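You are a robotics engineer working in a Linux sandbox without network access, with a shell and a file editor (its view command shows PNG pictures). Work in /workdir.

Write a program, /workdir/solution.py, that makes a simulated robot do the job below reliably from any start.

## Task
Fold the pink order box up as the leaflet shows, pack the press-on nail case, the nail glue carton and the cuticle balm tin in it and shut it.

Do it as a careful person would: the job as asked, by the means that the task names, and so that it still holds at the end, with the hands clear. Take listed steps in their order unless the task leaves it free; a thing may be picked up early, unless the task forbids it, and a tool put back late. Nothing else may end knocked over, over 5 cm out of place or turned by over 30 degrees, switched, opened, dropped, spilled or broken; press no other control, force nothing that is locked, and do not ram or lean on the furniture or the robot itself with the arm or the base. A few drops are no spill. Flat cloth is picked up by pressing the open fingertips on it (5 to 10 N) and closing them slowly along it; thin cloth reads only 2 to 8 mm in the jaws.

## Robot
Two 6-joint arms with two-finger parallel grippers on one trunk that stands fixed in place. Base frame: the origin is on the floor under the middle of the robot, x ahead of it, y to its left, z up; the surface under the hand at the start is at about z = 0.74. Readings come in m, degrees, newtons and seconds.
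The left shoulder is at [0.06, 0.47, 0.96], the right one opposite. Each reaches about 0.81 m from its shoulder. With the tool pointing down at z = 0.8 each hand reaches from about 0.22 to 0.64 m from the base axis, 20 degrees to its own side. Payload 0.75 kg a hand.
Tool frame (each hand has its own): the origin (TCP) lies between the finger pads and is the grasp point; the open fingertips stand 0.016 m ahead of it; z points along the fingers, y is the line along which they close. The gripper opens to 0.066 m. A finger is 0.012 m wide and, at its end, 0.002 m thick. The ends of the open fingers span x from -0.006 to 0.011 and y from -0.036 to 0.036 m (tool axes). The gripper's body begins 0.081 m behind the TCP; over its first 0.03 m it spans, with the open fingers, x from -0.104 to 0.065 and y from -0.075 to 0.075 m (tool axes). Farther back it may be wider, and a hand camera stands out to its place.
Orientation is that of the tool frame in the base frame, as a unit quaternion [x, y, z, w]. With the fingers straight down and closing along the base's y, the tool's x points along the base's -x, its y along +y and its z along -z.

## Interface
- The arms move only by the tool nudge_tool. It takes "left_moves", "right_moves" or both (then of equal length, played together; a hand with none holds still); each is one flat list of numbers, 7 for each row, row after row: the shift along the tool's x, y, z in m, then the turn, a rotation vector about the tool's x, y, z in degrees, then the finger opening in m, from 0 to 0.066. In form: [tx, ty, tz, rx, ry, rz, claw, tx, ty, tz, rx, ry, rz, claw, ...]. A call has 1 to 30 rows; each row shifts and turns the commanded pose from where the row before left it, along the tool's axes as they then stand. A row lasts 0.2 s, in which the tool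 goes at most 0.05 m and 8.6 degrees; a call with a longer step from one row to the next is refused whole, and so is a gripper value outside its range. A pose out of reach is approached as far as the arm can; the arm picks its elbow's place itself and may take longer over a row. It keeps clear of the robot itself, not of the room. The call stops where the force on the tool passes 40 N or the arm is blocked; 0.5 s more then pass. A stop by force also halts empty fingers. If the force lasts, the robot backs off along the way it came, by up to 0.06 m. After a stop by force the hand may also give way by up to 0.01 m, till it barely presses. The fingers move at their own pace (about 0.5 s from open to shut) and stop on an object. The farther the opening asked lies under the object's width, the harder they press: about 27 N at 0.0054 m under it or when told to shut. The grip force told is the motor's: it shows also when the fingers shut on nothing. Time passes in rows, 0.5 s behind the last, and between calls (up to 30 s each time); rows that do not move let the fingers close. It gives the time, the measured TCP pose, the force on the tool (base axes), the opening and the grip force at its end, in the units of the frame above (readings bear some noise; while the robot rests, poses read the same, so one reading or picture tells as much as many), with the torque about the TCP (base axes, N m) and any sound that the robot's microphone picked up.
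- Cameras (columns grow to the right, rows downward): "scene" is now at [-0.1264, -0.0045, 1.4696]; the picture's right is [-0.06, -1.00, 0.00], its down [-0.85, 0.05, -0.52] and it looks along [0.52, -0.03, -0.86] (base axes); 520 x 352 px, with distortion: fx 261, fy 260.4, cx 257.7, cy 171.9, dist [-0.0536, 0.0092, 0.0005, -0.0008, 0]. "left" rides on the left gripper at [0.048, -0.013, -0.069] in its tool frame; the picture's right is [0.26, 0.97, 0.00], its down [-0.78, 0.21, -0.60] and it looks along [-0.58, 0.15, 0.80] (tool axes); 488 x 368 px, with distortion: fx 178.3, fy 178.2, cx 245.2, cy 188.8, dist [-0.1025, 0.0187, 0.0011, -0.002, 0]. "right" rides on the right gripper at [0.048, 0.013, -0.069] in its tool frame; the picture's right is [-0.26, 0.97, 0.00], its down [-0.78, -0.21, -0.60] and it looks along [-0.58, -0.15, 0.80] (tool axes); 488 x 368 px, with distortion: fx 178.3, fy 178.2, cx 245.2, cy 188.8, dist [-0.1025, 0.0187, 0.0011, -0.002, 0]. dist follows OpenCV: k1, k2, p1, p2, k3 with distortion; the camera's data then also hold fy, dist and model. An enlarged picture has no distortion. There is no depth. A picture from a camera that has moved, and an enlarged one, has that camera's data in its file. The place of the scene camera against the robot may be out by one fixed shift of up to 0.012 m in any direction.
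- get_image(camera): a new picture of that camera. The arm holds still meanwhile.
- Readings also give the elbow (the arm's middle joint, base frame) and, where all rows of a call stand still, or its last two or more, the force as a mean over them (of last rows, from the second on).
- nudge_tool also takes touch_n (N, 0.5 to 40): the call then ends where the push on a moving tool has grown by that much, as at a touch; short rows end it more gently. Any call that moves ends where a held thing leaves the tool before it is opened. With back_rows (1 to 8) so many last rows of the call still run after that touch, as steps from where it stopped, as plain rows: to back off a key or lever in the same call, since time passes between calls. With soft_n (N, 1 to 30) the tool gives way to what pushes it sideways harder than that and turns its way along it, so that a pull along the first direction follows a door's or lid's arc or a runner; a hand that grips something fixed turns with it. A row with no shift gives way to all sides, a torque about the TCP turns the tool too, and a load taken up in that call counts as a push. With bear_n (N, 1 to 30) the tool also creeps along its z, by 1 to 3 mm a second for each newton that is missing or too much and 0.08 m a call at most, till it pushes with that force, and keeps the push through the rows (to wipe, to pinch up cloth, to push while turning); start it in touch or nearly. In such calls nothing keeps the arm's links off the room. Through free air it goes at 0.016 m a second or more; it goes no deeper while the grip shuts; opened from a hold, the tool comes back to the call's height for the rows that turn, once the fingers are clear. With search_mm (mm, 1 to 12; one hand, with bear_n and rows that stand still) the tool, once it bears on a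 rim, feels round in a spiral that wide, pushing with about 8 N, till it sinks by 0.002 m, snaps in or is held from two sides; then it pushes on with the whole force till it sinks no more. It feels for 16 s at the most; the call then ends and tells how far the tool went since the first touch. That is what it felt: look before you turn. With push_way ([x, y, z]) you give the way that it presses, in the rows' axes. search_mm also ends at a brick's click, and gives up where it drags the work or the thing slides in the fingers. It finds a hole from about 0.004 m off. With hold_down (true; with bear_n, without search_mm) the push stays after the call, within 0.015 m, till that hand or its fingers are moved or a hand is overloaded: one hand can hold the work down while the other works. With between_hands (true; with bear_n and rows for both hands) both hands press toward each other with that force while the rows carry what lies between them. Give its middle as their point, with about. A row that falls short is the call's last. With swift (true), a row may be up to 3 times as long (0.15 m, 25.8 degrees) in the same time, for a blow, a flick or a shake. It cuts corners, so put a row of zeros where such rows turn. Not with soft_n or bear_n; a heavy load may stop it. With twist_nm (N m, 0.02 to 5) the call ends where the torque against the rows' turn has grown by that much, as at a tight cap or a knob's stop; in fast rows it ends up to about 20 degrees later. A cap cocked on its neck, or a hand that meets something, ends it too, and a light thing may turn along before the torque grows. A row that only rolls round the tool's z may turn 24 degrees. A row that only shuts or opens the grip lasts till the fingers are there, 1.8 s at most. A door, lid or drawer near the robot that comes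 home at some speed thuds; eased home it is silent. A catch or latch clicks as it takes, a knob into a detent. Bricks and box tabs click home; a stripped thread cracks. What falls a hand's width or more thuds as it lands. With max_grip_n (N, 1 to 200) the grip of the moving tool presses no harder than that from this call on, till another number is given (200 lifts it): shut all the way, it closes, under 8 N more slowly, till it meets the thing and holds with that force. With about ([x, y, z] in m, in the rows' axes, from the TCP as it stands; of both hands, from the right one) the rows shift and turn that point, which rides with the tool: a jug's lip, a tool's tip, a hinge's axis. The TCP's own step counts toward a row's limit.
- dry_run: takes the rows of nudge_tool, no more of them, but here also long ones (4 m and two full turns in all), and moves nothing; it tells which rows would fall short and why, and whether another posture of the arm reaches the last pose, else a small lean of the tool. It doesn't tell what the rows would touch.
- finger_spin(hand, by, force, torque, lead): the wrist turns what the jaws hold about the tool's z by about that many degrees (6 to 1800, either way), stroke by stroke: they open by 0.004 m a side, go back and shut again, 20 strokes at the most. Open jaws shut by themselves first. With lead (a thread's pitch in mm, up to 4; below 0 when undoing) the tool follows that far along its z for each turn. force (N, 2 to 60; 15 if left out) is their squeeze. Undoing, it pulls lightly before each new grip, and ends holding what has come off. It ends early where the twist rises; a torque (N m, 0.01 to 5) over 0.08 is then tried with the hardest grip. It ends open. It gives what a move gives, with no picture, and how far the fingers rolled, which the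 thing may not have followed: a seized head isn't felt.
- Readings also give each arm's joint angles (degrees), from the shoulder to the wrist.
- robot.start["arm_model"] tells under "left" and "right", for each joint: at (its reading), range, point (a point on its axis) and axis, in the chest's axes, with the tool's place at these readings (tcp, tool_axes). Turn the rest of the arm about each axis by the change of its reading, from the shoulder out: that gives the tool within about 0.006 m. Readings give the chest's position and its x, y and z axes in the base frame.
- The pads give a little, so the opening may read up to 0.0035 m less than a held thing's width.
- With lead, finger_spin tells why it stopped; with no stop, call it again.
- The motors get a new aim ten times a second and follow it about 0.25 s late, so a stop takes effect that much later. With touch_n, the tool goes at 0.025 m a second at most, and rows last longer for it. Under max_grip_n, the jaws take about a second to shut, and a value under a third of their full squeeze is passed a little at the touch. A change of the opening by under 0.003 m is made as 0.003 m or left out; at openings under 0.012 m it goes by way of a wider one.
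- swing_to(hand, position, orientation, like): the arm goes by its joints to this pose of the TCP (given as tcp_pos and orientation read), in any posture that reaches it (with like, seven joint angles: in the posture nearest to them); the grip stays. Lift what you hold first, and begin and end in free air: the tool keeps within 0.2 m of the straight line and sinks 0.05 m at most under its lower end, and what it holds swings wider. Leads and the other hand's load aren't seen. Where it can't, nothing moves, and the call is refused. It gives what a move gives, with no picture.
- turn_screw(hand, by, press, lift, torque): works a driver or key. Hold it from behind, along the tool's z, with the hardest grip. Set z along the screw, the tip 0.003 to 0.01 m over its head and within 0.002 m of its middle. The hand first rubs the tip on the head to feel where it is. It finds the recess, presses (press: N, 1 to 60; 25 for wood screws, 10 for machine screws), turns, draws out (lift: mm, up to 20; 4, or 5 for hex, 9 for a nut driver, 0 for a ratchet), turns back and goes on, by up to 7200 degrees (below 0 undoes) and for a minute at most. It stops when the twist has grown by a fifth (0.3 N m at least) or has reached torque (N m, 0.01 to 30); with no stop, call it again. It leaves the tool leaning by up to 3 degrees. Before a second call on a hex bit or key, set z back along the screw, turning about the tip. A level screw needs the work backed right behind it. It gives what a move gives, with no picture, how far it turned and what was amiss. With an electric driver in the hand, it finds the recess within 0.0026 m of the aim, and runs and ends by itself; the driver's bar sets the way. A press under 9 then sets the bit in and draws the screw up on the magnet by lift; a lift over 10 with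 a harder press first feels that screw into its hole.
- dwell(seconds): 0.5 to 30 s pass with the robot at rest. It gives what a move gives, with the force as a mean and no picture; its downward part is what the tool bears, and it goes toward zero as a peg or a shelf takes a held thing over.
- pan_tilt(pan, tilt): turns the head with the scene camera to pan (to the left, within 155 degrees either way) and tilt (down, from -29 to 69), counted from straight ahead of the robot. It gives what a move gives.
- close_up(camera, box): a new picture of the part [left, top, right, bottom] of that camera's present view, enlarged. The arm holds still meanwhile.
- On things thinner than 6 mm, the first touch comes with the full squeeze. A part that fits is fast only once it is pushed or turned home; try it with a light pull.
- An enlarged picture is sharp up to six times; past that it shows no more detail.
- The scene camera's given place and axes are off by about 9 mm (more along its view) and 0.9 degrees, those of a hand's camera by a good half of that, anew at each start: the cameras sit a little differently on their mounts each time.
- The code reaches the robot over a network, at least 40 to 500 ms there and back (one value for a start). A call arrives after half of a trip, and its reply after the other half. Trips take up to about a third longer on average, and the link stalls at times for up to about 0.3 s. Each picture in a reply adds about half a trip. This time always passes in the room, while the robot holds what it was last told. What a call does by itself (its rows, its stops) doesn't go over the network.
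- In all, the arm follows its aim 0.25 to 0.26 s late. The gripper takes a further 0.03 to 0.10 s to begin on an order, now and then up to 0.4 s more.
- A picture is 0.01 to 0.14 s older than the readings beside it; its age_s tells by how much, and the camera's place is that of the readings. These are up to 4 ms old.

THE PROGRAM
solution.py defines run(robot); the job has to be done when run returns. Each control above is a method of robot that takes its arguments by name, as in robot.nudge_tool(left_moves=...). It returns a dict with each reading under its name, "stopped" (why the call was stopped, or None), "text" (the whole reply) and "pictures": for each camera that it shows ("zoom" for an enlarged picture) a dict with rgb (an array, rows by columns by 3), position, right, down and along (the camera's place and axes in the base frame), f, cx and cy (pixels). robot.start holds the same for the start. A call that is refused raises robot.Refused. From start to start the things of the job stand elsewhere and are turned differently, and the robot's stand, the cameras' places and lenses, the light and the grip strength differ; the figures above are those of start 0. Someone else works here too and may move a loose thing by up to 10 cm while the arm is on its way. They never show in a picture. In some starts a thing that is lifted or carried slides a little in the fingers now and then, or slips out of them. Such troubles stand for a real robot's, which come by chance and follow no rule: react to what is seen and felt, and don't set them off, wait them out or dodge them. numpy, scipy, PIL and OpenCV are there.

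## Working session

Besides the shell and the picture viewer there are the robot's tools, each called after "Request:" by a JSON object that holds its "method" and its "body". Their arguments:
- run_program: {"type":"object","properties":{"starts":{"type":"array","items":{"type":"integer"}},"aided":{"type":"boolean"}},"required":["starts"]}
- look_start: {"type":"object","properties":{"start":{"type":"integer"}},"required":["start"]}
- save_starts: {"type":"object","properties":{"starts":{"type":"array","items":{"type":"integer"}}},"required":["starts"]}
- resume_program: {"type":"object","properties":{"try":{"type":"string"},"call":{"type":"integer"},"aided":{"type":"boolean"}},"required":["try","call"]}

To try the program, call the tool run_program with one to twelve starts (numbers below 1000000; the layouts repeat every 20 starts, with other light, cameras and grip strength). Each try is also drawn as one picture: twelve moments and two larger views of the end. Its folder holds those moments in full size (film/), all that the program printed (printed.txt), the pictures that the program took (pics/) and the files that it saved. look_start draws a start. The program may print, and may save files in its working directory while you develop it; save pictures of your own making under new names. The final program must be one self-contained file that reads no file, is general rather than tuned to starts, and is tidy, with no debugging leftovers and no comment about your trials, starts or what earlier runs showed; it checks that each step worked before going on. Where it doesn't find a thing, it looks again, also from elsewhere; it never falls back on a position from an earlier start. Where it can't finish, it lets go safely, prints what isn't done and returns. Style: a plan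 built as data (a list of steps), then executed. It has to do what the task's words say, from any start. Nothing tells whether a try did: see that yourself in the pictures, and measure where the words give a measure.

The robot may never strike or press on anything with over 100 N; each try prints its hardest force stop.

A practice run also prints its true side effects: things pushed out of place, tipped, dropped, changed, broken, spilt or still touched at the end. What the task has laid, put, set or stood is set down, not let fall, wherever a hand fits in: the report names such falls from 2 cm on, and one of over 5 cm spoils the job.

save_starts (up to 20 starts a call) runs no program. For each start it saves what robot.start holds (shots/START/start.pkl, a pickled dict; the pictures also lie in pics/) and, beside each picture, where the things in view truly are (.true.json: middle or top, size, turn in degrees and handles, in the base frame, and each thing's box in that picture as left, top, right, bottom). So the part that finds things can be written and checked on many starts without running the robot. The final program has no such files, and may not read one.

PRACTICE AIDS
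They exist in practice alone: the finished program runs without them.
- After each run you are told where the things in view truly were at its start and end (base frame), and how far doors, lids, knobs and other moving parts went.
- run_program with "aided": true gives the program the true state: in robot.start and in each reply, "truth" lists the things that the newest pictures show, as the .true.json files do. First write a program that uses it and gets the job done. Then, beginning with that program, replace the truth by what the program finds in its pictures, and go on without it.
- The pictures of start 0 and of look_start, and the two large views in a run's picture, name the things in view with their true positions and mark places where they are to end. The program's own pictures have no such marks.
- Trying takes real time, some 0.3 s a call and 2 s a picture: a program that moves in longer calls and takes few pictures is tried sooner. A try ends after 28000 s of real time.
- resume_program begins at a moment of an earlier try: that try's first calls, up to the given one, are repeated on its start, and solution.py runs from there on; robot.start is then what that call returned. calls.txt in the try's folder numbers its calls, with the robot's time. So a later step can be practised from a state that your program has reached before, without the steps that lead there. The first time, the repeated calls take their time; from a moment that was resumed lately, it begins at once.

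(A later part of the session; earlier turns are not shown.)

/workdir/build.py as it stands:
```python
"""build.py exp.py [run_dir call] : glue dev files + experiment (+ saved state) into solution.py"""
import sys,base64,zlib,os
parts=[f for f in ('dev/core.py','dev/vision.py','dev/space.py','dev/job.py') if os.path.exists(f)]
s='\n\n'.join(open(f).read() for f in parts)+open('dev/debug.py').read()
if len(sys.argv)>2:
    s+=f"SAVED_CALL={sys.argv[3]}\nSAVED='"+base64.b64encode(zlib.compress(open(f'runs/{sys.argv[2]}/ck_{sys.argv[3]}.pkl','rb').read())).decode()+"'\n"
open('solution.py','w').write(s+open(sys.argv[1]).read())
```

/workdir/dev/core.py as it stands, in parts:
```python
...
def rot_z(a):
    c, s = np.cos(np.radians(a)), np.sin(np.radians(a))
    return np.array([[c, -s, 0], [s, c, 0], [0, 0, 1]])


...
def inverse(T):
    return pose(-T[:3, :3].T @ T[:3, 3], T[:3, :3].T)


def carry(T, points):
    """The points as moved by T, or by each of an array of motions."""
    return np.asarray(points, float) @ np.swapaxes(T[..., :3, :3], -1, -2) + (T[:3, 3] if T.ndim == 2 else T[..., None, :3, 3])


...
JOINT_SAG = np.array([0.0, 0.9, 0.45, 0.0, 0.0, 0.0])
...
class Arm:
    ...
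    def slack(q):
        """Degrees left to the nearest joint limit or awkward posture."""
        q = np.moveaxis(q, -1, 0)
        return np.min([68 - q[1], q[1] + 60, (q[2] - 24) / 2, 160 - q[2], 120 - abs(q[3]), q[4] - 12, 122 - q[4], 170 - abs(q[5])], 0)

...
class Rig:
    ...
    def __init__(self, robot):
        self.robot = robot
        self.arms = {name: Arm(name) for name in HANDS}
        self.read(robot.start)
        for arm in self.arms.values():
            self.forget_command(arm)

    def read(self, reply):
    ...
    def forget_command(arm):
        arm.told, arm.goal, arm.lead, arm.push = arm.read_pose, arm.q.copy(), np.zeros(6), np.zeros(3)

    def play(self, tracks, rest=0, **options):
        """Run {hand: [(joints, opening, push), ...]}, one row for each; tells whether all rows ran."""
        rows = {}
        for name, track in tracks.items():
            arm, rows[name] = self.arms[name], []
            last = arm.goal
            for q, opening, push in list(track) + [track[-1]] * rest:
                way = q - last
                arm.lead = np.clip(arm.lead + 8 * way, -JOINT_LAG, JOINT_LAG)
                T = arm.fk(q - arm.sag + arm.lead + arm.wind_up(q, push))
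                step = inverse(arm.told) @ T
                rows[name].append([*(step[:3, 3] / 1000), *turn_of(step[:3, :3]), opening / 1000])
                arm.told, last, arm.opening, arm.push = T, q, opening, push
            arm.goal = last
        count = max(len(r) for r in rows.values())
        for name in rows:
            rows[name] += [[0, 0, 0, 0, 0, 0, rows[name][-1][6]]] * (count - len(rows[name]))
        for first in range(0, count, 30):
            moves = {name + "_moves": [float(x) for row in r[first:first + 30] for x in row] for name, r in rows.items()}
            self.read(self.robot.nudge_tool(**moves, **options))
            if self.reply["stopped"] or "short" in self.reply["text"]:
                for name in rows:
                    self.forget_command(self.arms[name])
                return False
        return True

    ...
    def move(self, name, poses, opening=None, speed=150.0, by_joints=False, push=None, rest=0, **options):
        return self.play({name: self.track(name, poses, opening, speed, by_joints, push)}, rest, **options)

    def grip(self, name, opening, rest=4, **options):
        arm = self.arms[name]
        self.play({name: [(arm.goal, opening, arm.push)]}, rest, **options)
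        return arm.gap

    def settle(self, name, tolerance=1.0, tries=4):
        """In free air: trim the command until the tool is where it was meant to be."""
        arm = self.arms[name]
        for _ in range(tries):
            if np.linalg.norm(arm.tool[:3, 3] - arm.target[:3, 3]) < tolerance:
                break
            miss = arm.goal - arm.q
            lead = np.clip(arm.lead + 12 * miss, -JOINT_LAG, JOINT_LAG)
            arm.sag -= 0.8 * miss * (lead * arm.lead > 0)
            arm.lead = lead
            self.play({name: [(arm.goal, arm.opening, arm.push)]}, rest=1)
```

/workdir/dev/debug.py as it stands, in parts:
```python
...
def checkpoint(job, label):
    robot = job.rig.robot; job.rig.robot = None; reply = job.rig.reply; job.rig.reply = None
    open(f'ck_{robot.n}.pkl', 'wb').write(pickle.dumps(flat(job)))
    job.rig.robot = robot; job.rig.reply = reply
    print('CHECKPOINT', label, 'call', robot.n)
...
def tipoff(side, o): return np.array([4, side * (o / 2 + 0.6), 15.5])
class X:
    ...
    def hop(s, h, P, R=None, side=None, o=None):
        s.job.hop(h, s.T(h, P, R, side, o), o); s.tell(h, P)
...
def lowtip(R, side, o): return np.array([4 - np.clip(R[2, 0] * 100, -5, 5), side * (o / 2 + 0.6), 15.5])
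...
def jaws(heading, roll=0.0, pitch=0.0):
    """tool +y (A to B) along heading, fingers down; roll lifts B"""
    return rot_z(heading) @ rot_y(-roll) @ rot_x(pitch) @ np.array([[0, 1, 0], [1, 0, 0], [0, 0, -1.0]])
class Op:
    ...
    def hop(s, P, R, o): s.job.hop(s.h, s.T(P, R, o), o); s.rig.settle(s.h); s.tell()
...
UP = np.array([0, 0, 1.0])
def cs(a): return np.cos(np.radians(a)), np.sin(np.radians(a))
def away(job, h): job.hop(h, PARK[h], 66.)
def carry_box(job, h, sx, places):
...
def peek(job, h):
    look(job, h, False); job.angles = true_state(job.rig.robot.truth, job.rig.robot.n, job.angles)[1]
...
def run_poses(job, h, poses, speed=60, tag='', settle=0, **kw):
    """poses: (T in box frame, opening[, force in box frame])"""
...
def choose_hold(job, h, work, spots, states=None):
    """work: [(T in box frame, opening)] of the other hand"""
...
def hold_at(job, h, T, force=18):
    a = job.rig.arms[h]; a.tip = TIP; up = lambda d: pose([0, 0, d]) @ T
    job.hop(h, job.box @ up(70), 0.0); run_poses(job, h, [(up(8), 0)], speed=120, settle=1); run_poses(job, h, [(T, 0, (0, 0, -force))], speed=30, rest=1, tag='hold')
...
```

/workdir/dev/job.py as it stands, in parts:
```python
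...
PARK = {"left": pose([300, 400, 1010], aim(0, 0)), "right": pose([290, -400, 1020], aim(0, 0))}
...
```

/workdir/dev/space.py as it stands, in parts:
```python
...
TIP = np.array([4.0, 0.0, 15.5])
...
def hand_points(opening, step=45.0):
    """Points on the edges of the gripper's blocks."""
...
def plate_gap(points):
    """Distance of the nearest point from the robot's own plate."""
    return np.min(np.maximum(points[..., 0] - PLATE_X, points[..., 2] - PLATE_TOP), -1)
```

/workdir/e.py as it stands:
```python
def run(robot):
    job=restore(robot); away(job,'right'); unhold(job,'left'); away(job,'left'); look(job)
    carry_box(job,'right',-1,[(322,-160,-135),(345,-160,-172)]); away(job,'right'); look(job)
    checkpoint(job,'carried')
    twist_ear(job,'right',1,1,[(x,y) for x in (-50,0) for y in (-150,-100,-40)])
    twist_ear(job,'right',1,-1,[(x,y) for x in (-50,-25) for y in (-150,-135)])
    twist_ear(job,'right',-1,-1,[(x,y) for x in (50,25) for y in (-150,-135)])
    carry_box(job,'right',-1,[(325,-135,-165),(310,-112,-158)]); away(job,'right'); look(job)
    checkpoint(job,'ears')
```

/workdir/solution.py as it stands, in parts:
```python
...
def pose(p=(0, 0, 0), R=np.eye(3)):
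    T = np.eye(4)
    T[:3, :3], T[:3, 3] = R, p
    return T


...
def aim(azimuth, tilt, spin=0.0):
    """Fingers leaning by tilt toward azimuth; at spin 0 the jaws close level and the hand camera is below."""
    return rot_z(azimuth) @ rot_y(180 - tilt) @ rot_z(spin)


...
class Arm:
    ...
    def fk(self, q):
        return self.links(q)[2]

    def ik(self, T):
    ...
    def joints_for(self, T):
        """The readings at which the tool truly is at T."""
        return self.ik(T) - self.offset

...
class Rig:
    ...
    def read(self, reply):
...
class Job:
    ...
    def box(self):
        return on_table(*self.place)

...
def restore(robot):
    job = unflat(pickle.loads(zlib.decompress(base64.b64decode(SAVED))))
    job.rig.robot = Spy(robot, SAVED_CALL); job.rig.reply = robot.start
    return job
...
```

View /workdir/v/a.png

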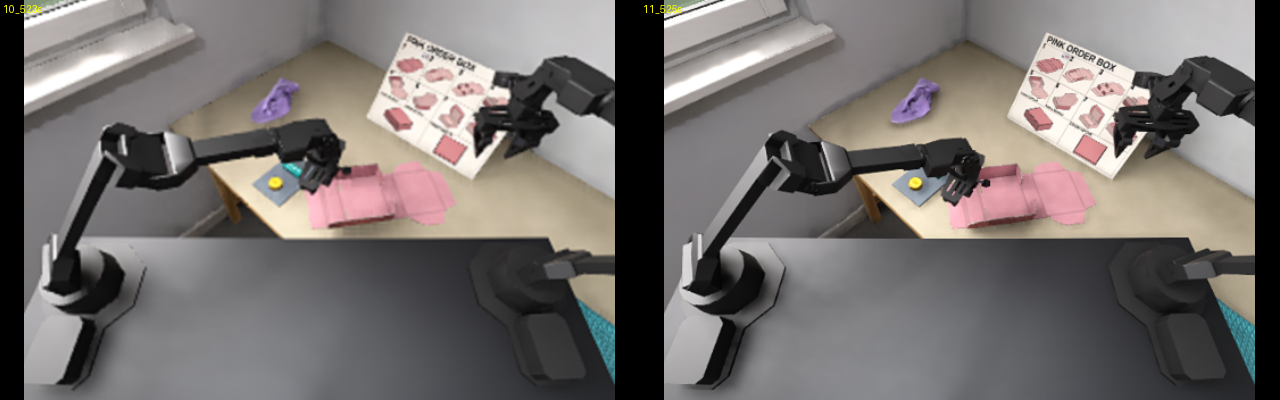

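```bash
cd /workdir && python3 build.py e.py 033_start5 246 && cat > t.py <<'E'
exec(open('solution.py').read().split('def run(robot)')[0])
class R: 
    start=None; Refused=Exception
job=restore(R)
a=job.rig.arms['left']; print(a.q,a.goal,a.sag,a.offset,a.lead)
Rr=aim(0,0,120); T=job.box@pose(np.r_[0,-150,11.]-Rr@TIP,Rr); q=a.joints_for(T); print(q, a.ik(a.fk(q)))
E
python3 t.py
```

```text
[-16.7  -17.64 114.37  -0.95  74.32 -10.07] [-16.43 -19.6  119.91   1.63  79.24 -20.47] [-0.04  0.86  0.71 -0.05  0.01 -0.6 ] [ 0.17 -0.23  0.07 -1.63  0.6   4.21] [ 0.12 -0.55  0.42 -0.2   0.17 -0.13]
[ -61.29   52.94   62.43    1.63   64.18 -133.9 ] [ -61.29   52.94   62.43    1.63   64.18 -133.9 ]
```

```bash
cd /workdir && python3 - <<'E'
s=open('dev/core.py').read()
s=s.replace("""                for name in rows:
                    self.forget_command(self.arms[name])
                return False""","""                for arm in self.arms.values():
                    self.forget_command(arm)
                return False""")
s=s.replace("            miss = arm.goal - arm.q\n","            miss = np.clip(arm.goal - arm.q, -2, 2)\n")
s=s.replace("    def play(self, tracks","""    def anchor(self, name):
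        \"\"\"In free air: give the arm its goal as an absolute pose, so that what it was told is known again.\"\"\"
        arm = self.arms[name]
        T = arm.fk(arm.goal)
        self.read(self.robot.swing_to(hand=name, position=list(T[:3, 3] / 1000), orientation=list(Rotation.from_matrix(T[:3, :3]).as_quat())))
        arm.told, arm.lead, arm.sag, arm.push = T, np.zeros(6), JOINT_SAG.copy(), np.zeros(3)

    def play(self, tracks""")
open('dev/core.py','w').write(s)
s=open('dev/debug.py').read()
s=s.replace("def away(job, h): job.hop(h, PARK[h], 66.)","def away(job, h): job.hop(h, PARK[h], 66.); job.rig.anchor(h)")
open('dev/debug.py','w').write(s)
s=open('e.py').read().split('\n')
s[1]="    job=restore(robot); job.rig.anchor('left'); job.rig.anchor('right')"
del s[2:4]
open('e.py','w').write('\n'.join(s))
E
cat e.py; python3 build.py e.py 033_start5 246
```

```text
def run(robot):
    job=restore(robot); job.rig.anchor('left'); job.rig.anchor('right')
    twist_ear(job,'right',1,1,[(x,y) for x in (-50,0) for y in (-150,-100,-40)])
    twist_ear(job,'right',1,-1,[(x,y) for x in (-50,-25) for y in (-150,-135)])
    twist_ear(job,'right',-1,-1,[(x,y) for x in (50,25) for y in (-150,-135)])
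    carry_box(job,'right',-1,[(325,-135,-165),(310,-112,-158)]); away(job,'right'); look(job)
    checkpoint(job,'ears')
```

Request:
{"method": "resume_program", "body": {"try": "033_start5", "call": 246, "aided": true}}

```text
start 5: the program ran to its end; ended at 741 s after 88 calls; force stops 0; side effects: none; picture: runs/034_start5/film.png
truly, at the start (base frame, m): pink order box middle [0.327, -0.139, 0.741], turned -146.0 degrees; press-on nail case middle [0.509, -0.004, 0.756], turned -132.0 degrees; pink order box inside top [0.328, -0.14, 0.743], turned -146.0 degrees; nail glue carton middle [0.45, 0.05, 0.756], turned -132.0 degrees; cuticle balm tin middle [0.394, 0.1, 0.756], turned -132.0 degrees; pink order box left front ear middle [0.362, -0.003, 0.741], turned to -0.0 degrees (shut 90.0, open 0.0); order board middle [0.45, 0.05, 0.744], turned -132.0 degrees; pink order box back wall middle [0.378, -0.214, 0.741], turned to -0.0 degrees (shut 90.0, open 0.0); pink order box right side middle [0.24, -0.198, 0.741], turned to -0.0 degrees (shut 90.0, open 0.0); pink order box front wall middle [0.276, -0.064, 0.741], turned to -0.0 degrees (shut 90.0, open 0.0); pink order box inner wall middle [0.246, -0.02, 0.741], turned to 0.0 degrees (shut 90.0, open 0.0); pink order box left side middle [0.414, -0.08, 0.741], turned to -0.0 degrees (shut 90.0, open 0.0); pink order box wall top middle [0.261, -0.042, 0.741], turned to -0.0 degrees (shut 90.0, open 0.0); pink order box right back ear middle [0.29, -0.272, 0.741], turned to 0.0 degrees (shut 90.0, open 0.0); pink order box right front ear middle [0.188, -0.121, 0.741], turned to -0.0 degrees (shut 90.0, open 0.0); pink order box left back ear middle [0.464, -0.154,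 0.741], turned to 0.0 degrees (shut 90.0, open 0.0)
truly, at the end (base frame, m): pink order box middle [0.314, -0.113, 0.742], turned -158.0 degrees; press-on nail case middle [0.509, -0.003, 0.756], turned -132.0 degrees; pink order box inside top [0.315, -0.114, 0.743], turned -158.0 degrees; nail glue carton middle [0.45, 0.05, 0.756], turned -132.0 degrees; cuticle balm tin middle [0.395, 0.101, 0.756], turned -132.0 degrees; pink order box right lid wing middle [0.294, -0.313, 0.742], turned to 0.1 degrees (shut 90.0, open 0.0); pink order box lid flap middle [0.41, -0.349, 0.742], turned to 0.2 degrees (shut 90.0, open 0.0); pink order box lid middle [0.38, -0.275, 0.742], turned to 0.0 degrees (shut 90.0, open 0.0); pink order box right back ear middle [0.284, -0.193, 0.768], turned to 90.8 degrees (shut 90.0, open 0.0); pink order box back wall middle [0.348, -0.196, 0.742], turned to -0.0 degrees (shut 90.0, open 0.0); pink order box left lid wing middle [0.469, -0.242, 0.742], turned to 0.1 degrees (shut 90.0, open 0.0); pink order box right side middle [0.236, -0.144, 0.765], turned to 83.3 degrees (shut 90.0, open 0.0); pink order box left back ear middle [0.394, -0.148, 0.77], turned to 91.1 degrees (shut 90.0, open 0.0); order box leaflet middle [0.637, -0.428, 0.873], turned -132.0 degrees; pink order box right front ear middle [0.239, -0.075, 0.768], turned to 89.5 degrees (shut 90.0, open 0.0); pink order box left side middle [0.394, -0.08, 0.765], turned to 77.5 degrees (shut 90.0, open 0.0)
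truly, parts that move: pink order box left front ear turns from 90 (shut) to 0 (open) degrees: -0 at the start, -1.2 to 157.1 on the way, 89.6 at the end; pink order box back wall turns from 90 (shut) to 0 (open) degrees: -0 at the start, -0.5 to 0.1 on the way, -0 at the end; pink order box right side turns from 90 (shut) to 0 (open) degrees: -0 at the start, -0 to 87.3 on the way, 83.3 at the end; pink order box front wall turns from 90 (shut) to 0 (open) degrees: -0 at the start, -8.5 to 0.8 on the way, 0.1 at the end; pink order box inner wall turns from 90 (shut) to 0 (open) degrees: 0 at the start, 0 to 5.3 on the way, 0 at the end; pink order box left side turns from 90 (shut) to 0 (open) degrees: -0 at the start, -0 to 85.2 on the way, 77.5 at the end; pink order box wall top turns from 90 (shut) to 0 (open) degrees: -0 at the start, -0.1 to 3.2 on the way, -0 at the end; pink order box right back ear turns from 90 (shut) to 0 (open) degrees: 0 at the start, 0 to 153.9 on the way, 90.8 at the end
right back ear [[  20.   24.]
 [-107.   23.]]
   hold ((0, -150), 0, 0, 120) slack,other,walls,plate,low [14. 41. 57. 65. 86.]
  hold err [ 0.1 -1.2  0.6] rot [-0.3 -0.5 -0.1] F [ 1. -3. 27.] gap 0.0
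  top err [-2.1  2.5 -0.7] rot [ 0.1 -0.2  0.1] F [-5. -3. -2.] gap 1.8
   SEE 270 scene box [0.352, -0.163, 0.742] -171.0 tilt 0; right back ear 90.8; left back ear 91.2; right side 83.2; left side 77.6
   moved [-0.8  2.2] -0.1 now [ 345.9 -162.6 -171.5]
right front ear [[-102.   22.]
 [  25.   22.]]
   hold ((-50, -150), 60, 18, 210) slack,other,walls,plate,low [ 15.  30.  28. 139.  69.]
  hold err [-0.2 -2.2  2.3] rot [-0.1 -0.3 -0.2] F [ 4. -7. 24.] gap 0.0
  top err [-3.   2.7  0.5] rot [0.3 0.2 0.6] F [-5. -2. -1.] gap 1.8
   SEE 292 scene box [0.352, -0.164, 0.742] -172.0 tilt 0; right front ear 89.5
   moved [1.2 1. ] -0.5 now [ 344.9 -163.8 -172. ]
left front ear [[-99.  90.]
 [ 14. 143.]]
   hold ((50, -150), 20, 10, 60) slack,other,walls,plate,low [17. 20. 56. 24. 76.]
  hold err [ 0.8 -2.5  0.8] rot [-0.3 -0.2 -0.1] F [ 1. -4. 30.] gap 0.0
  top err [-0.1  0.8  4. ] rot [ 0.1  0.4 -0.8] F [ 8.  5. -0.] gap 1.8
   SEE 317 scene box [0.352, -0.165, 0.742] -172.0 tilt 0; left side 78.3
   moved [0.2 1.3] -0.1 now [ 344.9 -165.1 -172.2]
   pick (0, 1) [ 20. 181.  82.]
  pinch [-83.8   0.8  22.2] err [ 0.8  1.  -1.1] F [-3. -2.  5.] gap 1.8
   SEE 334 scene box [0.314, -0.113, 0.742] -158.0 tilt 0; left side 77.5
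   moved [ 2.3 -0.9] -0.1 now [ 307.6 -112.  -158.1]
CHECKPOINT ears call 334
```

```bash
cd /workdir && cat >> dev/debug.py <<'E'
def tip_pose(P, R, o, flip):
    """P: tip of the finger on the -y side of R"""
    R = R @ rot_z(180 * flip); return pose(np.array(P, float) - R @ lowtip(R, 1 if flip else -1, o), R)
def choose_work(job, h, maker, pitches=(0, 8, -8, 15, -15, 22, -22)):
    best = None
    for pitch in pitches:
        for flip in (0, 1):
            W = [(tip_pose(*p[:3], flip), p[2]) for p in maker(pitch)]; a = job.rig.arms[h]
            Ts = job.box @ np.array([w[0] for w in W]); qs = a.joints_for(Ts)
            sc = (a.slack(qs).min() - 99 * (np.abs(np.diff(qs, axis=0)).max() > 120), min(plate_gap(carry(T, hand_points(w[1]))) for T, w in zip(Ts, W)))
            v = min(sc[0], sc[1], 10) - abs(pitch) * 0.2 - 1e-3 * np.abs(qs[:, 5]).max()
            if best is None or v > best[0]: best = (v, pitch, flip, sc, W)
    print('   work', best[1:3], np.round(best[3])); return best[1], best[2], best[4]
def go(job, h, flip, poses, **kw):
    job.rig.arms[h].tip = tipoff(1 if flip else -1, poses[0][2])
    return run_poses(job, h, [(tip_pose(*p[:3], flip), *p[2:]) for p in poses], **kw)
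def tip_now(job, h, flip):
    a = job.rig.arms[h]; M = inverse(job.box) @ a.tool; return carry(M, lowtip(M, 1 if flip else -1, a.gap))
def friction_lift(job, h, flip, C, u, L, k, R, preload, top=34):
    rad = lambda th: u * cs(th)[0] + UP * cs(th)[1]; tan = lambda th: rad(th + 90); out = C + (L + 5.6) * u - 1.3 * UP
    go(job, h, flip, [(out + 8 * UP, R, 66)], settle=1)
    go(job, h, flip, [(out, R, 66, -6 * UP)], speed=30, rest=1, tag='down'); dz = (tip_now(job, h, flip) - out)[2] * UP
    go(job, h, flip, [(out - 5 * u + dz, R, 58, -preload * u - 2 * UP)], speed=30, rest=3, tag='edge', max_grip_n=200)
    go(job, h, flip, [(C + dz + (L + 0.6) * rad(th) - 1.2 * tan(th), R, 58, -preload * rad(th / 2) + min(th, 14 + 0.4 * (th - 14)) * k / L * tan(th)) for th in (1, 2, 4, 6, *np.arange(9, top + 1, 3.))], rest=1, tag='lifted'); peek(job, h)
    go(job, h, flip, [(C + dz + (L + 0.6) * rad(th), R, 58, -3 * rad(th)) for th in (0.8 * top, 0.55 * top)] + [(C + dz + (L + 6) * rad(0.45 * top), R, 66, 0 * UP)]); peek(job, h)
    return dz
E
cat > e.py <<'E'
def run(robot):
    job=restore(robot); h='left'; x0=0.
    u=np.array([0,-1.,0]); C=np.array([x0,-66.6,1.5]); L=97.2; rad=lambda th: u*cs(th)[0]+UP*cs(th)[1]
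    P=lambda y,z: np.array([x0,y,z])
    sweep=lambda p:[(P(-160,4),jaws(90,2.4,p),66),(P(-153,21),jaws(90,4,p),66),(P(-140,40),jaws(90,7,p),66),(P(-120,50),jaws(90,10,p),66),(P(-95,46),jaws(90,10,p),66),(P(-78,41),jaws(90,8,p),55),(P(-67,39),jaws(90,6,p),50)]
    roll=lambda p:[(P(y,z),jaws(-90,-r,p),o) for y,z,r,o in ((-140,74,20,66),(-75,78,20,66),(-55,74,20,66),(-45,66,20,62),(-40,57,20,42),(-38,50,20,32),(-33,45,14,36),(-32,33,4,35),(-36,26,2,31),(-43,20,0,24),(-51,16,0,16),(-58.3,14.5,0,9))]
    p1,f1,W1=choose_work(job,h,lambda p:[(C+(L+6)*u,jaws(90,2.4,p),66)]+sweep(p)); p2,f2,W2=choose_work(job,h,roll)
    hold_at(job,'right',choose_hold(job,'right',W1+W2,[(x,y) for x in (-50,0,50) for y in (20,35)])[0])
    R=jaws(90,2.4,p1); out=C+(L+5.6)*u
    job.hop(h,job.box@tip_pose(out+60*UP,R,66,f1),66.)
    for k in range(3):
        friction_lift(job,h,f1,C,u,L,9,R,6,30)
        if job.angles['front']>4: break
    checkpoint(job,'lifted')
    go(job,h,f1,[(out+3*UP,R,66)],settle=1)
    S=sweep(p1)
    go(job,h,f1,S[:4],tag='s1'); peek(job,h)
    go(job,h,f1,[(*s,(0,f,0)) for s,f in zip(S[4:],(3,6,9))],tag='s2',rest=2); peek(job,h)
    job.rig.robot.dwell(seconds=15)
    go(job,h,f1,[(*s,(0,0,0)) for s in S[:2:-1]]+[(P(-145,50),S[3][1],66),(P(-145,110),S[3][1],66)]); peek(job,h)
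    checkpoint(job,'front up')
    Q=roll(p2); job.hop(h,job.box@tip_pose(P(-145,110),Q[0][1],66,f2),66.)
    go(job,h,f2,Q[:1],settle=1)
    for i,j in ((1,3),(3,5),(5,7),(7,9),(9,12)):
        go(job,h,f2,Q[i:j],tag=f'r{j}',speed=30,rest=1); peek(job,h)
    job.rig.grip(h,0); print(job.rig.arms[h].gap); peek(job,h)
    job.rig.grip(h,30); peek(job,h)
    checkpoint(job,'rolled')
E
python3 build.py e.py 034_start5 334
```

```text
(no output)
```

Request:
{"method": "resume_program", "body": {"try": "034_start5", "call": 334, "aided": true}}

```text
start 5: the program ran to its end; ended at 855 s after 62 calls; force stops 0; side effects: order box is still touched; order box inner is still touched; picture: runs/035_start5/film.png
truly, at the start (base frame, m): pink order box middle [0.327, -0.139, 0.741], turned -146.0 degrees; press-on nail case middle [0.509, -0.004, 0.756], turned -132.0 degrees; pink order box inside top [0.328, -0.14, 0.743], turned -146.0 degrees; nail glue carton middle [0.45, 0.05, 0.756], turned -132.0 degrees; cuticle balm tin middle [0.394, 0.1, 0.756], turned -132.0 degrees; pink order box left front ear middle [0.362, -0.003, 0.741], turned to -0.0 degrees (shut 90.0, open 0.0); order board middle [0.45, 0.05, 0.744], turned -132.0 degrees; pink order box back wall middle [0.378, -0.214, 0.741], turned to -0.0 degrees (shut 90.0, open 0.0); pink order box right side middle [0.24, -0.198, 0.741], turned to -0.0 degrees (shut 90.0, open 0.0); pink order box front wall middle [0.276, -0.064, 0.741], turned to -0.0 degrees (shut 90.0, open 0.0); pink order box inner wall middle [0.246, -0.02, 0.741], turned to 0.0 degrees (shut 90.0, open 0.0); pink order box left side middle [0.414, -0.08, 0.741], turned to -0.0 degrees (shut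 90.0, open 0.0); pink order box wall top middle [0.261, -0.042, 0.741], turned to -0.0 degrees (shut 90.0, open 0.0); pink order box right back ear middle [0.29, -0.272, 0.741], turned to 0.0 degrees (shut 90.0, open 0.0); pink order box right front ear middle [0.188, -0.121, 0.741], turned to -0.0 degrees (shut 90.0, open 0.0); pink order box left back ear middle [0.464, -0.154, 0.741], turned to 0.0 degrees (shut 90.0, open 0.0)
truly, at the end (base frame, m): pink order box middle [0.318, -0.11, 0.741], turned -157.0 degrees; press-on nail case middle [0.509, -0.003, 0.756], turned -132.0 degrees; pink order box inside top [0.319, -0.112, 0.743], turned -157.0 degrees; nail glue carton middle [0.45, 0.05, 0.756], turned -132.0 degrees; cuticle balm tin middle [0.395, 0.101, 0.756], turned -132.0 degrees; pink order box inner wall middle [0.287, -0.038, 0.781], turned to 10.6 degrees (shut 90.0, open 0.0); pink order box back wall middle [0.354, -0.193, 0.742], turned to 0.0 degrees (shut 90.0, open 0.0); pink order box right front ear middle [0.245, -0.083, 0.768], turned to 106.9 degrees (shut 90.0, open 0.0); pink order box front wall middle [0.284, -0.031, 0.755], turned to 34.6 degrees (shut 90.0, open 0.0); pink order box right back ear middle [0.29, -0.191, 0.768], turned to 90.8 degrees (shut 90.0, open 0.0); pink order box wall top middle [0.277, -0.016, 0.77], turned to 111.0 degrees (shut 90.0, open 0.0); pink order box left back ear middle [0.398, -0.144, 0.769], turned to 91.1 degrees (shut 90.0, open 0.0); pink order box left front ear middle [0.351, -0.039, 0.77], turned to 111.1 degrees (shut 90.0, open 0.0); pink order box right side middle [0.241, -0.144, 0.765], turned to 83.6 degrees (shut 90.0, open 0.0); pink order box left side middle [0.397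, -0.076, 0.765], turned to 79.6 degrees (shut 90.0, open 0.0); pink order box lid middle [0.388, -0.271, 0.742], turned to -0.0 degrees (shut 90.0, open 0.0)
truly, parts that move: pink order box left front ear turns from 90 (shut) to 0 (open) degrees: -0 at the start, -1.2 to 157.1 on the way, 111.1 at the end; pink order box back wall turns from 90 (shut) to 0 (open) degrees: -0 at the start, -0.5 to 0.1 on the way, 0 at the end; pink order box right side turns from 90 (shut) to 0 (open) degrees: -0 at the start, -0 to 88.8 on the way, 83.6 at the end; pink order box front wall turns from 90 (shut) to 0 (open) degrees: -0 at the start, -8.5 to 63.7 on the way, 34.6 at the end; pink order box inner wall turns from 90 (shut) to 0 (open) degrees: 0 at the start, -0.8 to 15.4 on the way, 10.6 at the end; pink order box left side turns from 90 (shut) to 0 (open) degrees: -0 at the start, -0 to 86.8 on the way, 79.6 at the end; pink order box wall top turns from 90 (shut) to 0 (open) degrees: -0 at the start, -0.1 to 111 on the way, 111 at the end; pink order box right back ear turns from 90 (shut) to 0 (open) degrees: 0 at the start, 0 to 153.9 on the way, 90.8 at the end
1  0.1] F [-0. -7. 15.] gap 65.1
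  edge err [-0.9  1.   0.1] rot [ 0.3 -0.   0.3] F [ -0. -15.   6.] gap 59.1
  lifted err [-1.   4.9 -2.4] rot [ 0.7 -0.1  0.2] F [ 0. -4. -4.] gap 58.4
   SEE 355 left box [0.317, -0.111, 0.741] -157.0 tilt 0; inner wall 11.8; wall top 21.5; front wall 15.2
   SEE 357 left inner wall 0.6; wall top 7.1; front wall 0.5
  down err [-0.7 -1.1  0.5] rot [-0.2 -0.1 -0.2] F [ 0. -8. 15.] gap 64.9
  edge err [-1.1  1.7 -0.1] rot [ 0.3 -0.   0.3] F [  0. -19.   5.] gap 59.6
  lifted err [-0.7  4.8 -3.4] rot [ 0.6 -0.1  0.2] F [-1. -1. -6.] gap 58.4
   SEE 362 left inner wall 8.3; wall top 17.7; front wall 19.6
   SEE 364 left inner wall 0.9; wall top 7.5; front wall 5.1
CHECKPOINT lifted call 364
  s1 err [ 1.  -4.4 -6.1] rot [-0.8 -0.2 -0.1] F [ -1. -10.   1.] gap 66.0
   SEE 371 left inner wall 15.4; wall top 39.2; front wall 17.9
  s2 err [ 0.2  9.6 12.3] rot [ 3.   0.4 -0.2] F [  0. -19.   7.] gap 51.1
   SEE 373 left inner wall 11.1; wall top 103.2; front wall 54.3; right front ear 134.8; left front ear 134.8; right side 85.7; left side 82.9
   SEE 376 left box [0.318, -0.111, 0.741] -157.0 tilt 0; inner wall 4.7; wall top 61.2; front wall 23.4; right front ear 91.3; left front ear 93.9; right side 83.5; left side 78.4
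CHECKPOINT front up call 376
  r3 err [ 0.4 -0.1  0.1] rot [ 0.  -0.2  0.3] F [ 1. -9.  2.] gap 66.0
   SEE 384 left box [0.318, -0.11, 0.741] -157.0 tilt 0
  r5 err [-0.7 -0.   2.8] rot [ 0.2 -0.   0.3] F [ -0. -13.   4.] gap 42.6
   SEE 386 left inner wall 7.8; wall top 104.7; front wall 41.7; right front ear 91.9; left front ear 99.4; left side 79.0
  r7 err [-0.6  3.2 12.4] rot [0.8 0.2 0.3] F [  1. -18.  16.] gap 36.6
   SEE 388 left inner wall 5.5; front wall 60.6; right front ear 137.8; left front ear 137.4; right side 87.3; left side 84.9
  r9 err [-0.8  5.8 24.3] rot [2.1 0.5 0.3] F [  0. -21.  24.] gap 32.9
   SEE 390 left inner wall 4.7; front wall 63.7; right front ear 153.0; left front ear 149.8; right side 88.8; left side 86.8
  r12 err [-0.6 16.8 36. ] rot [4.5 0.5 0.2] F [ 0. 12. 22.] gap 15.6
   SEE 392 left inner wall 7.0; front wall 59.8; right front ear 147.1; left front ear 145.6; right side 86.9; left side 85.4
0.0
   SEE 394 left inner wall 10.3; front wall 53.4; right front ear 137.6; left front ear 137.1; right side 85.3; left side 83.7
   SEE 396 left wall top 110.9; front wall 34.6; right front ear 106.7; left front ear 111.0; right side 83.6; left side 79.6
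CHECKPOINT rolled call 396
```

```bash
cd /workdir
python3 - <<'E'
s=open('dev/debug.py').read()
s=s.replace("def friction_lift(job, h, flip, C, u, L, k, R, preload, top=34):","def friction_lift(job, h, flip, C, u, L, k, R, preload, top=34, release=True):")
s=s.replace("    go(job, h, flip, [(C + dz + (L + 0.6) * rad(th), R, 58, -3 * rad(th)) for th in (0.8","    if not release: return dz\n    go(job, h, flip, [(C + dz + (L + 0.6) * rad(th), R, 58, -3 * rad(th)) for th in (0.8")
open('dev/debug.py','w').write(s)
E
cat > e.py <<'E'
def run(robot):
    job=restore(robot); h='left'; x0=0.
    u=np.array([0,-1.,0]); C=np.array([x0,-66.6,1.5]); L=97.2
    def W(rows,p): return [(np.array([x0,r[0],r[1]]),jaws(90,r[2],p),r[3],np.array([0,*(r[4:] or (0,0))],float)) for r in rows]
    curl=[(-140,50,2.4,62,3,0),(-125,52,2.4,66,2,0),(-105,56,2.4,66,2,0),(-92,52,2.4,66,2,-1),(-82,43,2.4,66,2,-2),(-77,32,2.4,66,1,-4)]
    back=[(-84,46,2.4,66),(-100,58,2.4,66),(-135,55,10,66),(-130,20,18,66),(-122,4,18,66)]
    sweep=[(-113,4,18,66,5,0),(-109,9,18,66,6,2),(-104,16,20,66,6,3),(-98,23,22,66,6,3),(-91,30,24,66,6,3),(-84,35,26,66,7,3),(-76,39,28,66,8,2),(-68.1,42,30,66,10,0)]
    roll=[(-68.1,z,r,o,f,g) for z,r,o,f,g in ((42,30,42,10,0),(42,20,39,9,-1),(41,10,37,8,-2),(31,4,36,6,-4),(25,2,31,4,-4),(20,0,24,2,-4),(16,0,16,0,-3),(14.5,0,9,0,-2))]
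    p,f,Ws=choose_work(job,h,lambda p:W([(-170,0,2.4,66)]+curl+back+sweep+roll,p))
    hold_at(job,'right',choose_hold(job,'right',Ws,[(x,y) for x in (-50,0,50) for y in (20,35)])[0])
    R=jaws(90,2.4,p); out=C+(L+5.6)*u
    job.hop(h,job.box@tip_pose(out+60*UP,R,66,f),66.)
    friction_lift(job,h,f,C,u,L,7,R,6,30,False)
    go(job,h,f,W(curl[:3],p),tag='c1'); peek(job,h)
    go(job,h,f,W(curl[3:],p),tag='c2',rest=1); peek(job,h)
    job.rig.robot.dwell(seconds=10)
    go(job,h,f,W(back,p),settle=1); peek(job,h)
    checkpoint(job,'curled')
    go(job,h,f,W(sweep[:4],p),tag='s1',speed=40); peek(job,h)
    go(job,h,f,W(sweep[4:],p),tag='s2',speed=40,rest=2); peek(job,h)
    checkpoint(job,'front up')
    for i,j in ((0,1),(1,3),(3,5),(5,8)):
        go(job,h,f,W(roll[i:j],p),tag=f'r{j}',speed=30,rest=2); peek(job,h)
    job.rig.grip(h,0); print(job.rig.arms[h].gap); peek(job,h)
    job.rig.grip(h,30); peek(job,h)
    checkpoint(job,'rolled')
E
python3 build.py e.py 034_start5 334
```

```text
(no output)
```

Request:
{"method": "resume_program", "body": {"try": "034_start5", "call": 334, "aided": true}}

```text
start 5: the program ran to its end; ended at 811 s after 37 calls; force stops 0; side effects: order box is still touched; picture: runs/036_start5/film.png
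truly, at the start (base frame, m): pink order box middle [0.327, -0.139, 0.741], turned -146.0 degrees; press-on nail case middle [0.509, -0.004, 0.756], turned -132.0 degrees; pink order box inside top [0.328, -0.14, 0.743], turned -146.0 degrees; nail glue carton middle [0.45, 0.05, 0.756], turned -132.0 degrees; cuticle balm tin middle [0.394, 0.1, 0.756], turned -132.0 degrees; pink order box left front ear middle [0.362, -0.003, 0.741], turned to -0.0 degrees (shut 90.0, open 0.0); order board middle [0.45, 0.05, 0.744], turned -132.0 degrees; pink order box back wall middle [0.378, -0.214, 0.741], turned to -0.0 degrees (shut 90.0, open 0.0); pink order box right side middle [0.24, -0.198, 0.741], turned to -0.0 degrees (shut 90.0, open 0.0); pink order box front wall middle [0.276, -0.064, 0.741], turned to -0.0 degrees (shut 90.0, open 0.0); pink order box inner wall middle [0.246, -0.02, 0.741], turned to 0.0 degrees (shut 90.0, open 0.0); pink order box left side middle [0.414, -0.08, 0.741], turned to -0.0 degrees (shut 90.0, open 0.0); pink order box wall top middle [0.261, -0.042, 0.741], turned to -0.0 degrees (shut 90.0, open 0.0); pink order box right back ear middle [0.29, -0.272, 0.741], turned to 0.0 degrees (shut 90.0, open 0.0); pink order box right front ear middle [0.188, -0.121, 0.741], turned to -0.0 degrees (shut 90.0, open 0.0); pink order box left back ear middle [0.464, -0.154, 0.741], turned to 0.0 degrees (shut 90.0, open 0.0)
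truly, at the end (base frame, m): pink order box middle [0.317, -0.11, 0.741], turned -157.0 degrees; press-on nail case middle [0.509, -0.003, 0.756], turned -132.0 degrees; pink order box inside top [0.318, -0.111, 0.743], turned -157.0 degrees; nail glue carton middle [0.45, 0.05, 0.756], turned -132.0 degrees; cuticle balm tin middle [0.395, 0.101, 0.756], turned -132.0 degrees; pink order box front wall middle [0.282, -0.026, 0.742], turned to 0.1 degrees (shut 90.0, open 0.0); pink order box back wall middle [0.353, -0.193, 0.742], turned to 0.1 degrees (shut 90.0, open 0.0); pink order box right front ear middle [0.242, -0.073, 0.768], turned to 89.5 degrees (shut 90.0, open 0.0); pink order box wall top middle [0.272, -0.002, 0.742], turned to 2.8 degrees (shut 90.0, open 0.0); pink order box right back ear middle [0.289, -0.19, 0.768], turned to 90.8 degrees (shut 90.0, open 0.0); pink order box left back ear middle [0.398, -0.143, 0.77], turned to 91.1 degrees (shut 90.0, open 0.0); pink order box left front ear middle [0.346, -0.028, 0.771], turned to 89.6 degrees (shut 90.0, open 0.0); pink order box inner wall middle [0.261, 0.023, 0.743], turned to -1.4 degrees (shut 90.0, open 0.0); pink order box right side middle [0.24, -0.143, 0.765], turned to 83.3 degrees (shut 90.0, open 0.0); pink order box left side middle [0.397, -0.076, 0.765], turned to 77.5 degrees (shut 90.0, open 0.0); pink order box lid middle [0.386, -0.271, 0.742], turned to -0.1 degrees (shut 90.0, open 0.0)
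truly, parts that move: pink order box left front ear turns from 90 (shut) to 0 (open) degrees: -0 at the start, -0 to 89.6 on the way, 89.6 at the end; pink order box back wall turns from 90 (shut) to 0 (open) degrees: -0 at the start, -0 to 0.1 on the way, 0.1 at the end; pink order box right side turns from 90 (shut) to 0 (open) degrees: -0 at the start, -0 to 83.3 on the way, 83.3 at the end; pink order box front wall turns from 90 (shut) to 0 (open) degrees: -0 at the start, -0 to 13.2 on the way, 0.1 at the end; pink order box inner wall turns from 90 (shut) to 0 (open) degrees: 0 at the start, -1.4 to 13.9 on the way, -1.4 at the end; pink order box left side turns from 90 (shut) to 0 (open) degrees: -0 at the start, -0 to 77.5 on the way, 77.5 at the end; pink order box wall top turns from 90 (shut) to 0 (open) degrees: -0 at the start, -0 to 16.6 on the way, 2.8 at the end; pink order box right back ear turns from 90 (shut) to 0 (open) degrees: 0 at the start, 0 to 90.8 on the way, 90.8 at the end
   work (0, 0) [ 8. 15.]
   hold ((0, 35), 260, 38, 150) slack,other,walls,plate,low [22. 14.  7. 81. 20.]
  hold err [-0.8 -0.2  3.7] rot [0.1 0.6 0. ] F [ 9.  5. 31.] gap 0.0
  down err [-0.5 -2.3  0.6] rot [-0.3  0.1 -0. ] F [-0. -9. 16.] gap 64.6
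  edge err [-0.6  0.4 -0.1] rot [-0.1  0.1  0.1] F [ -0. -22.   7.] gap 59.3
  lifted err [-0.6  1.8 -4.2] rot [0.3 0.1 0.3] F [ 0. -7. -3.] gap 59.6
   SEE 348 left box [0.316, -0.11, 0.741] -157.0 tilt 0; inner wall 13.9; wall top 16.6; right back ear 90.8; front wall 13.2; left back ear 91.1; right front ear 89.5; left front ear 89.6; right side 83.3; left side 77.5
  c1 err [-1.3  1.8 -0.1] rot [0.4 0.1 0.1] F [  0. -12.   1.] gap 63.7
   SEE 350 left box [0.317, -0.11, 0.741] -157.0 tilt 0; inner wall -1.4; wall top 2.8; front wall 0.0
  c2 err [-0.4 -2.1 -6.9] rot [-0.7  0.2 -0. ] F [ -0. -17.   2.] gap 63.7
   SEE 352 left 
   SEE 355 left 
CHECKPOINT curled call 355
  s1 err [1.2 8.6 5. ] rot [ 1.8  0.  -0.4] F [ 0. 12. -4.] gap 63.7
   SEE 357 left 
  s2 err [ 1.3 10.6  8. ] rot [ 2.7  0.  -0.3] F [ 0. -3. -0.] gap 63.7
   SEE 359 left 
CHECKPOINT front up call 359
  r1 err [ 0.8 10.5  5.2] rot [ 2.5 -0.1 -0. ] F [-1. 11. -5.] gap 41.6
   SEE 361 left 
  r3 err [0.  7.4 2.6] rot [ 2.1  0.1 -0.3] F [  0. -14.   1.] gap 38.6
   SEE 363 left 
  r5 err [ 0.2  1.8 -5.3] rot [ 0.2  0.1 -0.1] F [  1. -15.   2.] gap 30.6
   SEE 365 left 
  r8 err [ -0.   -3.2 -10.9] rot [-1.2  0.1 -0.2] F [-2. 17. -4.] gap 9.4
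   SEE 367 left 
0.0
   SEE 369 left 
   SEE 371 left 
CHECKPOINT rolled call 371
```

```bash
cd /workdir && python3 - <<'E'
s=open('e.py').read()
s=s.replace("curl=[(-140,50,2.4,62,3,0),(-125,52,2.4,66,2,0),(-105,56,2.4,66,2,0),","curl=[(-161,3,2.4,66,4,0),(-155,13,5,66,4,1),(-147,25,8,66,4,1),(-137,37,8,66,3,1),(-122,48,5,66,2,1),(-105,55,2.4,66,2,0),")
s=s.replace("    friction_lift(job,h,f,C,u,L,7,R,6,30,False)\n","""    for k in range(3):
        friction_lift(job,h,f,np.array([x0,-114,1.5]),u,49.8,4,R,7,42)
        if job.angles['top']>6: break
    go(job,h,f,[(out+3*UP,R,66)],settle=1)
""").replace("curl[:3]","curl[:6]").replace("curl[3:]","curl[6:]").replace("tag='c1'); peek(job,h)","tag='c1'); peek(job,h)\n    if job.angles['top']<20: return")
open('e.py','w').write(s)
E
python3 build.py e.py 034_start5 334
```

```text
(no output)
```

Request:
{"method": "resume_program", "body": {"try": "034_start5", "call": 334, "aided": true}}

```text
start 5: the program ran to its end; ended at 828 s after 47 calls; force stops 0; side effects: order box is still touched; order box roll is still touched; order box inner is still touched; picture: runs/037_start5/film.png
truly, at the start (base frame, m): pink order box middle [0.327, -0.139, 0.741], turned -146.0 degrees; press-on nail case middle [0.509, -0.004, 0.756], turned -132.0 degrees; pink order box inside top [0.328, -0.14, 0.743], turned -146.0 degrees; nail glue carton middle [0.45, 0.05, 0.756], turned -132.0 degrees; cuticle balm tin middle [0.394, 0.1, 0.756], turned -132.0 degrees; pink order box left front ear middle [0.362, -0.003, 0.741], turned to -0.0 degrees (shut 90.0, open 0.0); order board middle [0.45, 0.05, 0.744], turned -132.0 degrees; pink order box back wall middle [0.378, -0.214, 0.741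], turned to -0.0 degrees (shut 90.0, open 0.0); pink order box right side middle [0.24, -0.198, 0.741], turned to -0.0 degrees (shut 90.0, open 0.0); pink order box front wall middle [0.276, -0.064, 0.741], turned to -0.0 degrees (shut 90.0, open 0.0); pink order box inner wall middle [0.246, -0.02, 0.741], turned to 0.0 degrees (shut 90.0, open 0.0); pink order box left side middle [0.414, -0.08, 0.741], turned to -0.0 degrees (shut 90.0, open 0.0); pink order box wall top middle [0.261, -0.042, 0.741], turned to -0.0 degrees (shut 90.0, open 0.0); pink order box right back ear middle [0.29, -0.272, 0.741], turned to 0.0 degrees (shut 90.0, open 0.0); pink order box right front ear middle [0.188, -0.121, 0.741], turned to -0.0 degrees (shut 90.0, open 0.0); pink order box left back ear middle [0.464, -0.154, 0.741], turned to 0.0 degrees (shut 90.0, open 0.0)
truly, at the end (base frame, m): pink order box middle [0.322, -0.116, 0.741], turned -156.0 degrees; press-on nail case middle [0.509, -0.003, 0.756], turned -132.0 degrees; pink order box inside top [0.322, -0.117, 0.743], turned -156.0 degrees; nail glue carton middle [0.45, 0.05, 0.756], turned -132.0 degrees; cuticle balm tin middle [0.395, 0.101, 0.756], turned -132.0 degrees; pink order box inner wall middle [0.302, -0.071, 0.789], turned to -0.1 degrees (shut 90.0, open 0.0); pink order box wall top middle [0.291, -0.047, 0.787], turned to 100.6 degrees (shut 90.0, open 0.0); pink order box front wall middle [0.292, -0.049, 0.764], turned to 75.4 degrees (shut 90.0, open 0.0); pink order box back wall middle [0.358, -0.198, 0.742], turned to 0.1 degrees (shut 90.0, open 0.0); pink order box right back ear middle [0.297, -0.195, 0.765], turned to 90.8 degrees (shut 90.0, open 0.0); pink order box left back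 ear middle [0.398, -0.15, 0.765], turned to 91.1 degrees (shut 90.0, open 0.0); pink order box right front ear middle [0.249, -0.084, 0.765], turned to 99.5 degrees (shut 90.0, open 0.0); pink order box left front ear middle [0.348, -0.043, 0.765], turned to 104.3 degrees (shut 90.0, open 0.0); pink order box right side middle [0.247, -0.149, 0.765], turned to 89.4 degrees (shut 90.0, open 0.0); pink order box left side middle [0.396, -0.082, 0.765], turned to 89.0 degrees (shut 90.0, open 0.0); pink order box lid middle [0.393, -0.276, 0.742], turned to -0.1 degrees (shut 90.0, open 0.0)
truly, parts that move: pink order box left front ear turns from 90 (shut) to 0 (open) degrees: -0 at the start, -0 to 121.1 on the way, 104.3 at the end; pink order box back wall turns from 90 (shut) to 0 (open) degrees: -0 at the start, -0 to 0.1 on the way, 0.1 at the end; pink order box right side turns from 90 (shut) to 0 (open) degrees: -0 at the start, -0 to 89.4 on the way, 89.4 at the end; pink order box front wall turns from 90 (shut) to 0 (open) degrees: -0 at the start, -0 to 93.5 on the way, 75.4 at the end; pink order box inner wall turns from 90 (shut) to 0 (open) degrees: 0 at the start, -4.6 to 24.3 on the way, -0.1 at the end; pink order box left side turns from 90 (shut) to 0 (open) degrees: -0 at the start, -0 to 89 on the way, 89 at the end; pink order box wall top turns from 90 (shut) to 0 (open) degrees: -0 at the start, -0 to 129.8 on the way, 100.6 at the end; pink order box right back ear turns from 90 (shut) to 0 (open) degrees: 0 at the start, 0 to 90.8 on the way, 90.8 at the end
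 wall 0.9
  down err [ 0.1 -1.6  0.3] rot [-0.2 -0.1  0.1] F [ 1. -4. 16.] gap 64.9
  edge err [-0.1  2.5  0.2] rot [ 0.6 -0.2  0.2] F [  1. -13.   7.] gap 59.8
  lifted err [-0.1  3.2 -4.5] rot [ 0.5 -0.   0.3] F [  0. -14.   2.] gap 59.6
   SEE 354 left box [0.317, -0.112, 0.741] -157.0 tilt 0; inner wall 22.9; wall top 19.9; front wall 2.7
   SEE 356 left inner wall 8.0; wall top 6.1; front wall 0.4
  c1 err [-1.7 -1.1 -1.9] rot [-0.1  0.3  0.3] F [ -0. -17.   3.] gap 66.0
   SEE 359 left box [0.318, -0.112, 0.741] -157.0 tilt 0; inner wall 24.2; wall top 52.4; front wall 22.5
  c2 err [-2.  -3.4 -5.9] rot [-0.6  0.3  0.2] F [  0. -18.   4.] gap 66.0
   SEE 361 left inner wall 20.1; wall top 127.5; front wall 9.0; right front ear 92.8; left front ear 92.5
   SEE 365 left inner wall 10.1; wall top 76.8; front wall 7.7; right front ear 91.3; left front ear 93.4
CHECKPOINT curled call 365
  s1 err [-1.  -6.  -9.7] rot [-1.6 -0.1  0.5] F [-1. -6. -2.] gap 66.0
   SEE 367 left box [0.32, -0.115, 0.741] -156.0 tilt 0; wall top 78.6; front wall 18.4
  s2 err [-0.8  7.4  4. ] rot [ 1.8 -0.  -0.1] F [-0. -7. -2.] gap 66.0
   SEE 369 left box [0.321, -0.116, 0.741] -156.0 tilt 0; inner wall 9.0; wall top 64.5; front wall 91.4; right front ear 101.9; left front ear 114.5; left side 78.9
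CHECKPOINT front up call 369
  r1 err [-1.   9.4  3.8] rot [ 1.8  0.2 -0.1] F [-0.  9. -4.] gap 42.6
   SEE 371 left wall top 63.8; front wall 93.5; right front ear 115.6; left front ear 121.1; right side 80.3; left side 77.7
  r3 err [-0.7 11.8 11.8] rot [ 3.1  0.2 -0.3] F [  0. -12.   8.] gap 36.6
   SEE 373 left inner wall 7.3; wall top 71.4; front wall 88.4; right front ear 106.5; left front ear 112.5; right side 82.4; left side 80.4
  r5 err [-1.  15.2 27.1] rot [ 4.1  0.2 -0.2] F [ -0. -13.  22.] gap 31.1
   SEE 375 left box [0.321, -0.115, 0.741] -156.0 tilt 0; inner wall 3.9; wall top 78.6; front wall 91.5; right front ear 112.2; left front ear 118.9; right side 85.7; left side 84.7
  r8 err [-1.  15.8 36. ] rot [ 4.2  0.3 -0.2] F [-0.  7. 24.] gap 8.5
   SEE 377 left inner wall -4.0; wall top 89.3; right front ear 115.9; left front ear 120.2; right side 88.2; left side 87.9
0.0
   SEE 379 left box [0.321, -0.116, 0.741] -156.0 tilt 0; inner wall -4.6; wall top 90.5
   SEE 381 left box [0.322, -0.116, 0.741] -156.0 tilt 0; inner wall -0.1; wall top 100.6; front wall 75.5; right front ear 99.5; left front ear 104.3; right side 89.4; left side 89.0
CHECKPOINT rolled call 381
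```

```bash
cd /workdir
python3 - <<'E'
s=open('e.py').read()
s=s.replace("(-82,43,2.4,66,2,-2),(-77,32,2.4,66,1,-4)]","(-85,46,2.4,66,1,-1)]").replace("back=[(-84,46,2.4,66),","back=[")
s=s.replace("sweep=[(-113,4,18,66,5,0),(-109,9,18,66,6,2),(-104,16,20,66,6,3),(-98,23,22,66,6,3),(-91,30,24,66,6,3),(-84,35,26,66,7,3),(-76,39,28,66,8,2),(-68.1,42,30,66,10,0)]",
"sweep=[(-114,4,18,66,4,0),(-111,9,18,66,4,4),(-106,16,21,66,4,5),(-100,23,24,66,4,5),(-92,29,27,66,5,4),(-84,34,30,66,6,3),(-76,37,33,66,7,1),(-68.1,39,36,66,8,-1)]")
s=s.replace("((42,30,42,10,0),(42,20,39,9,-1),(41,10,37,8,-2),(31,4,36,6,-4),(25,2,31,4,-4),(20,0,24,2,-4),(16,0,16,0,-3),(14.5,0,9,0,-2))",
"((39,36,43,8,-1),(30,32,42,8,-4),(28,20,39,7,-6),(27,8,36,5,-7),(24,2,31,3,-7),(20,0,24,2,-6),(16,0,16,0,-5),(14.5,0,9,0,-3))")
s=s.replace("    checkpoint(job,'curled')\n","    a=job.rig.arms['right']; job.rig.move('right',[a.target],push=job.box[:3,:3]@[0,-5,-18])\n    checkpoint(job,'curled')\n")
s=s.replace("((0,1),(1,3),(3,5),(5,8))","((0,1),(1,2),(2,4),(4,6),(6,8))")
open('e.py','w').write(s)
E
python3 build.py e.py 034_start5 334
```

```text
(no output)
```

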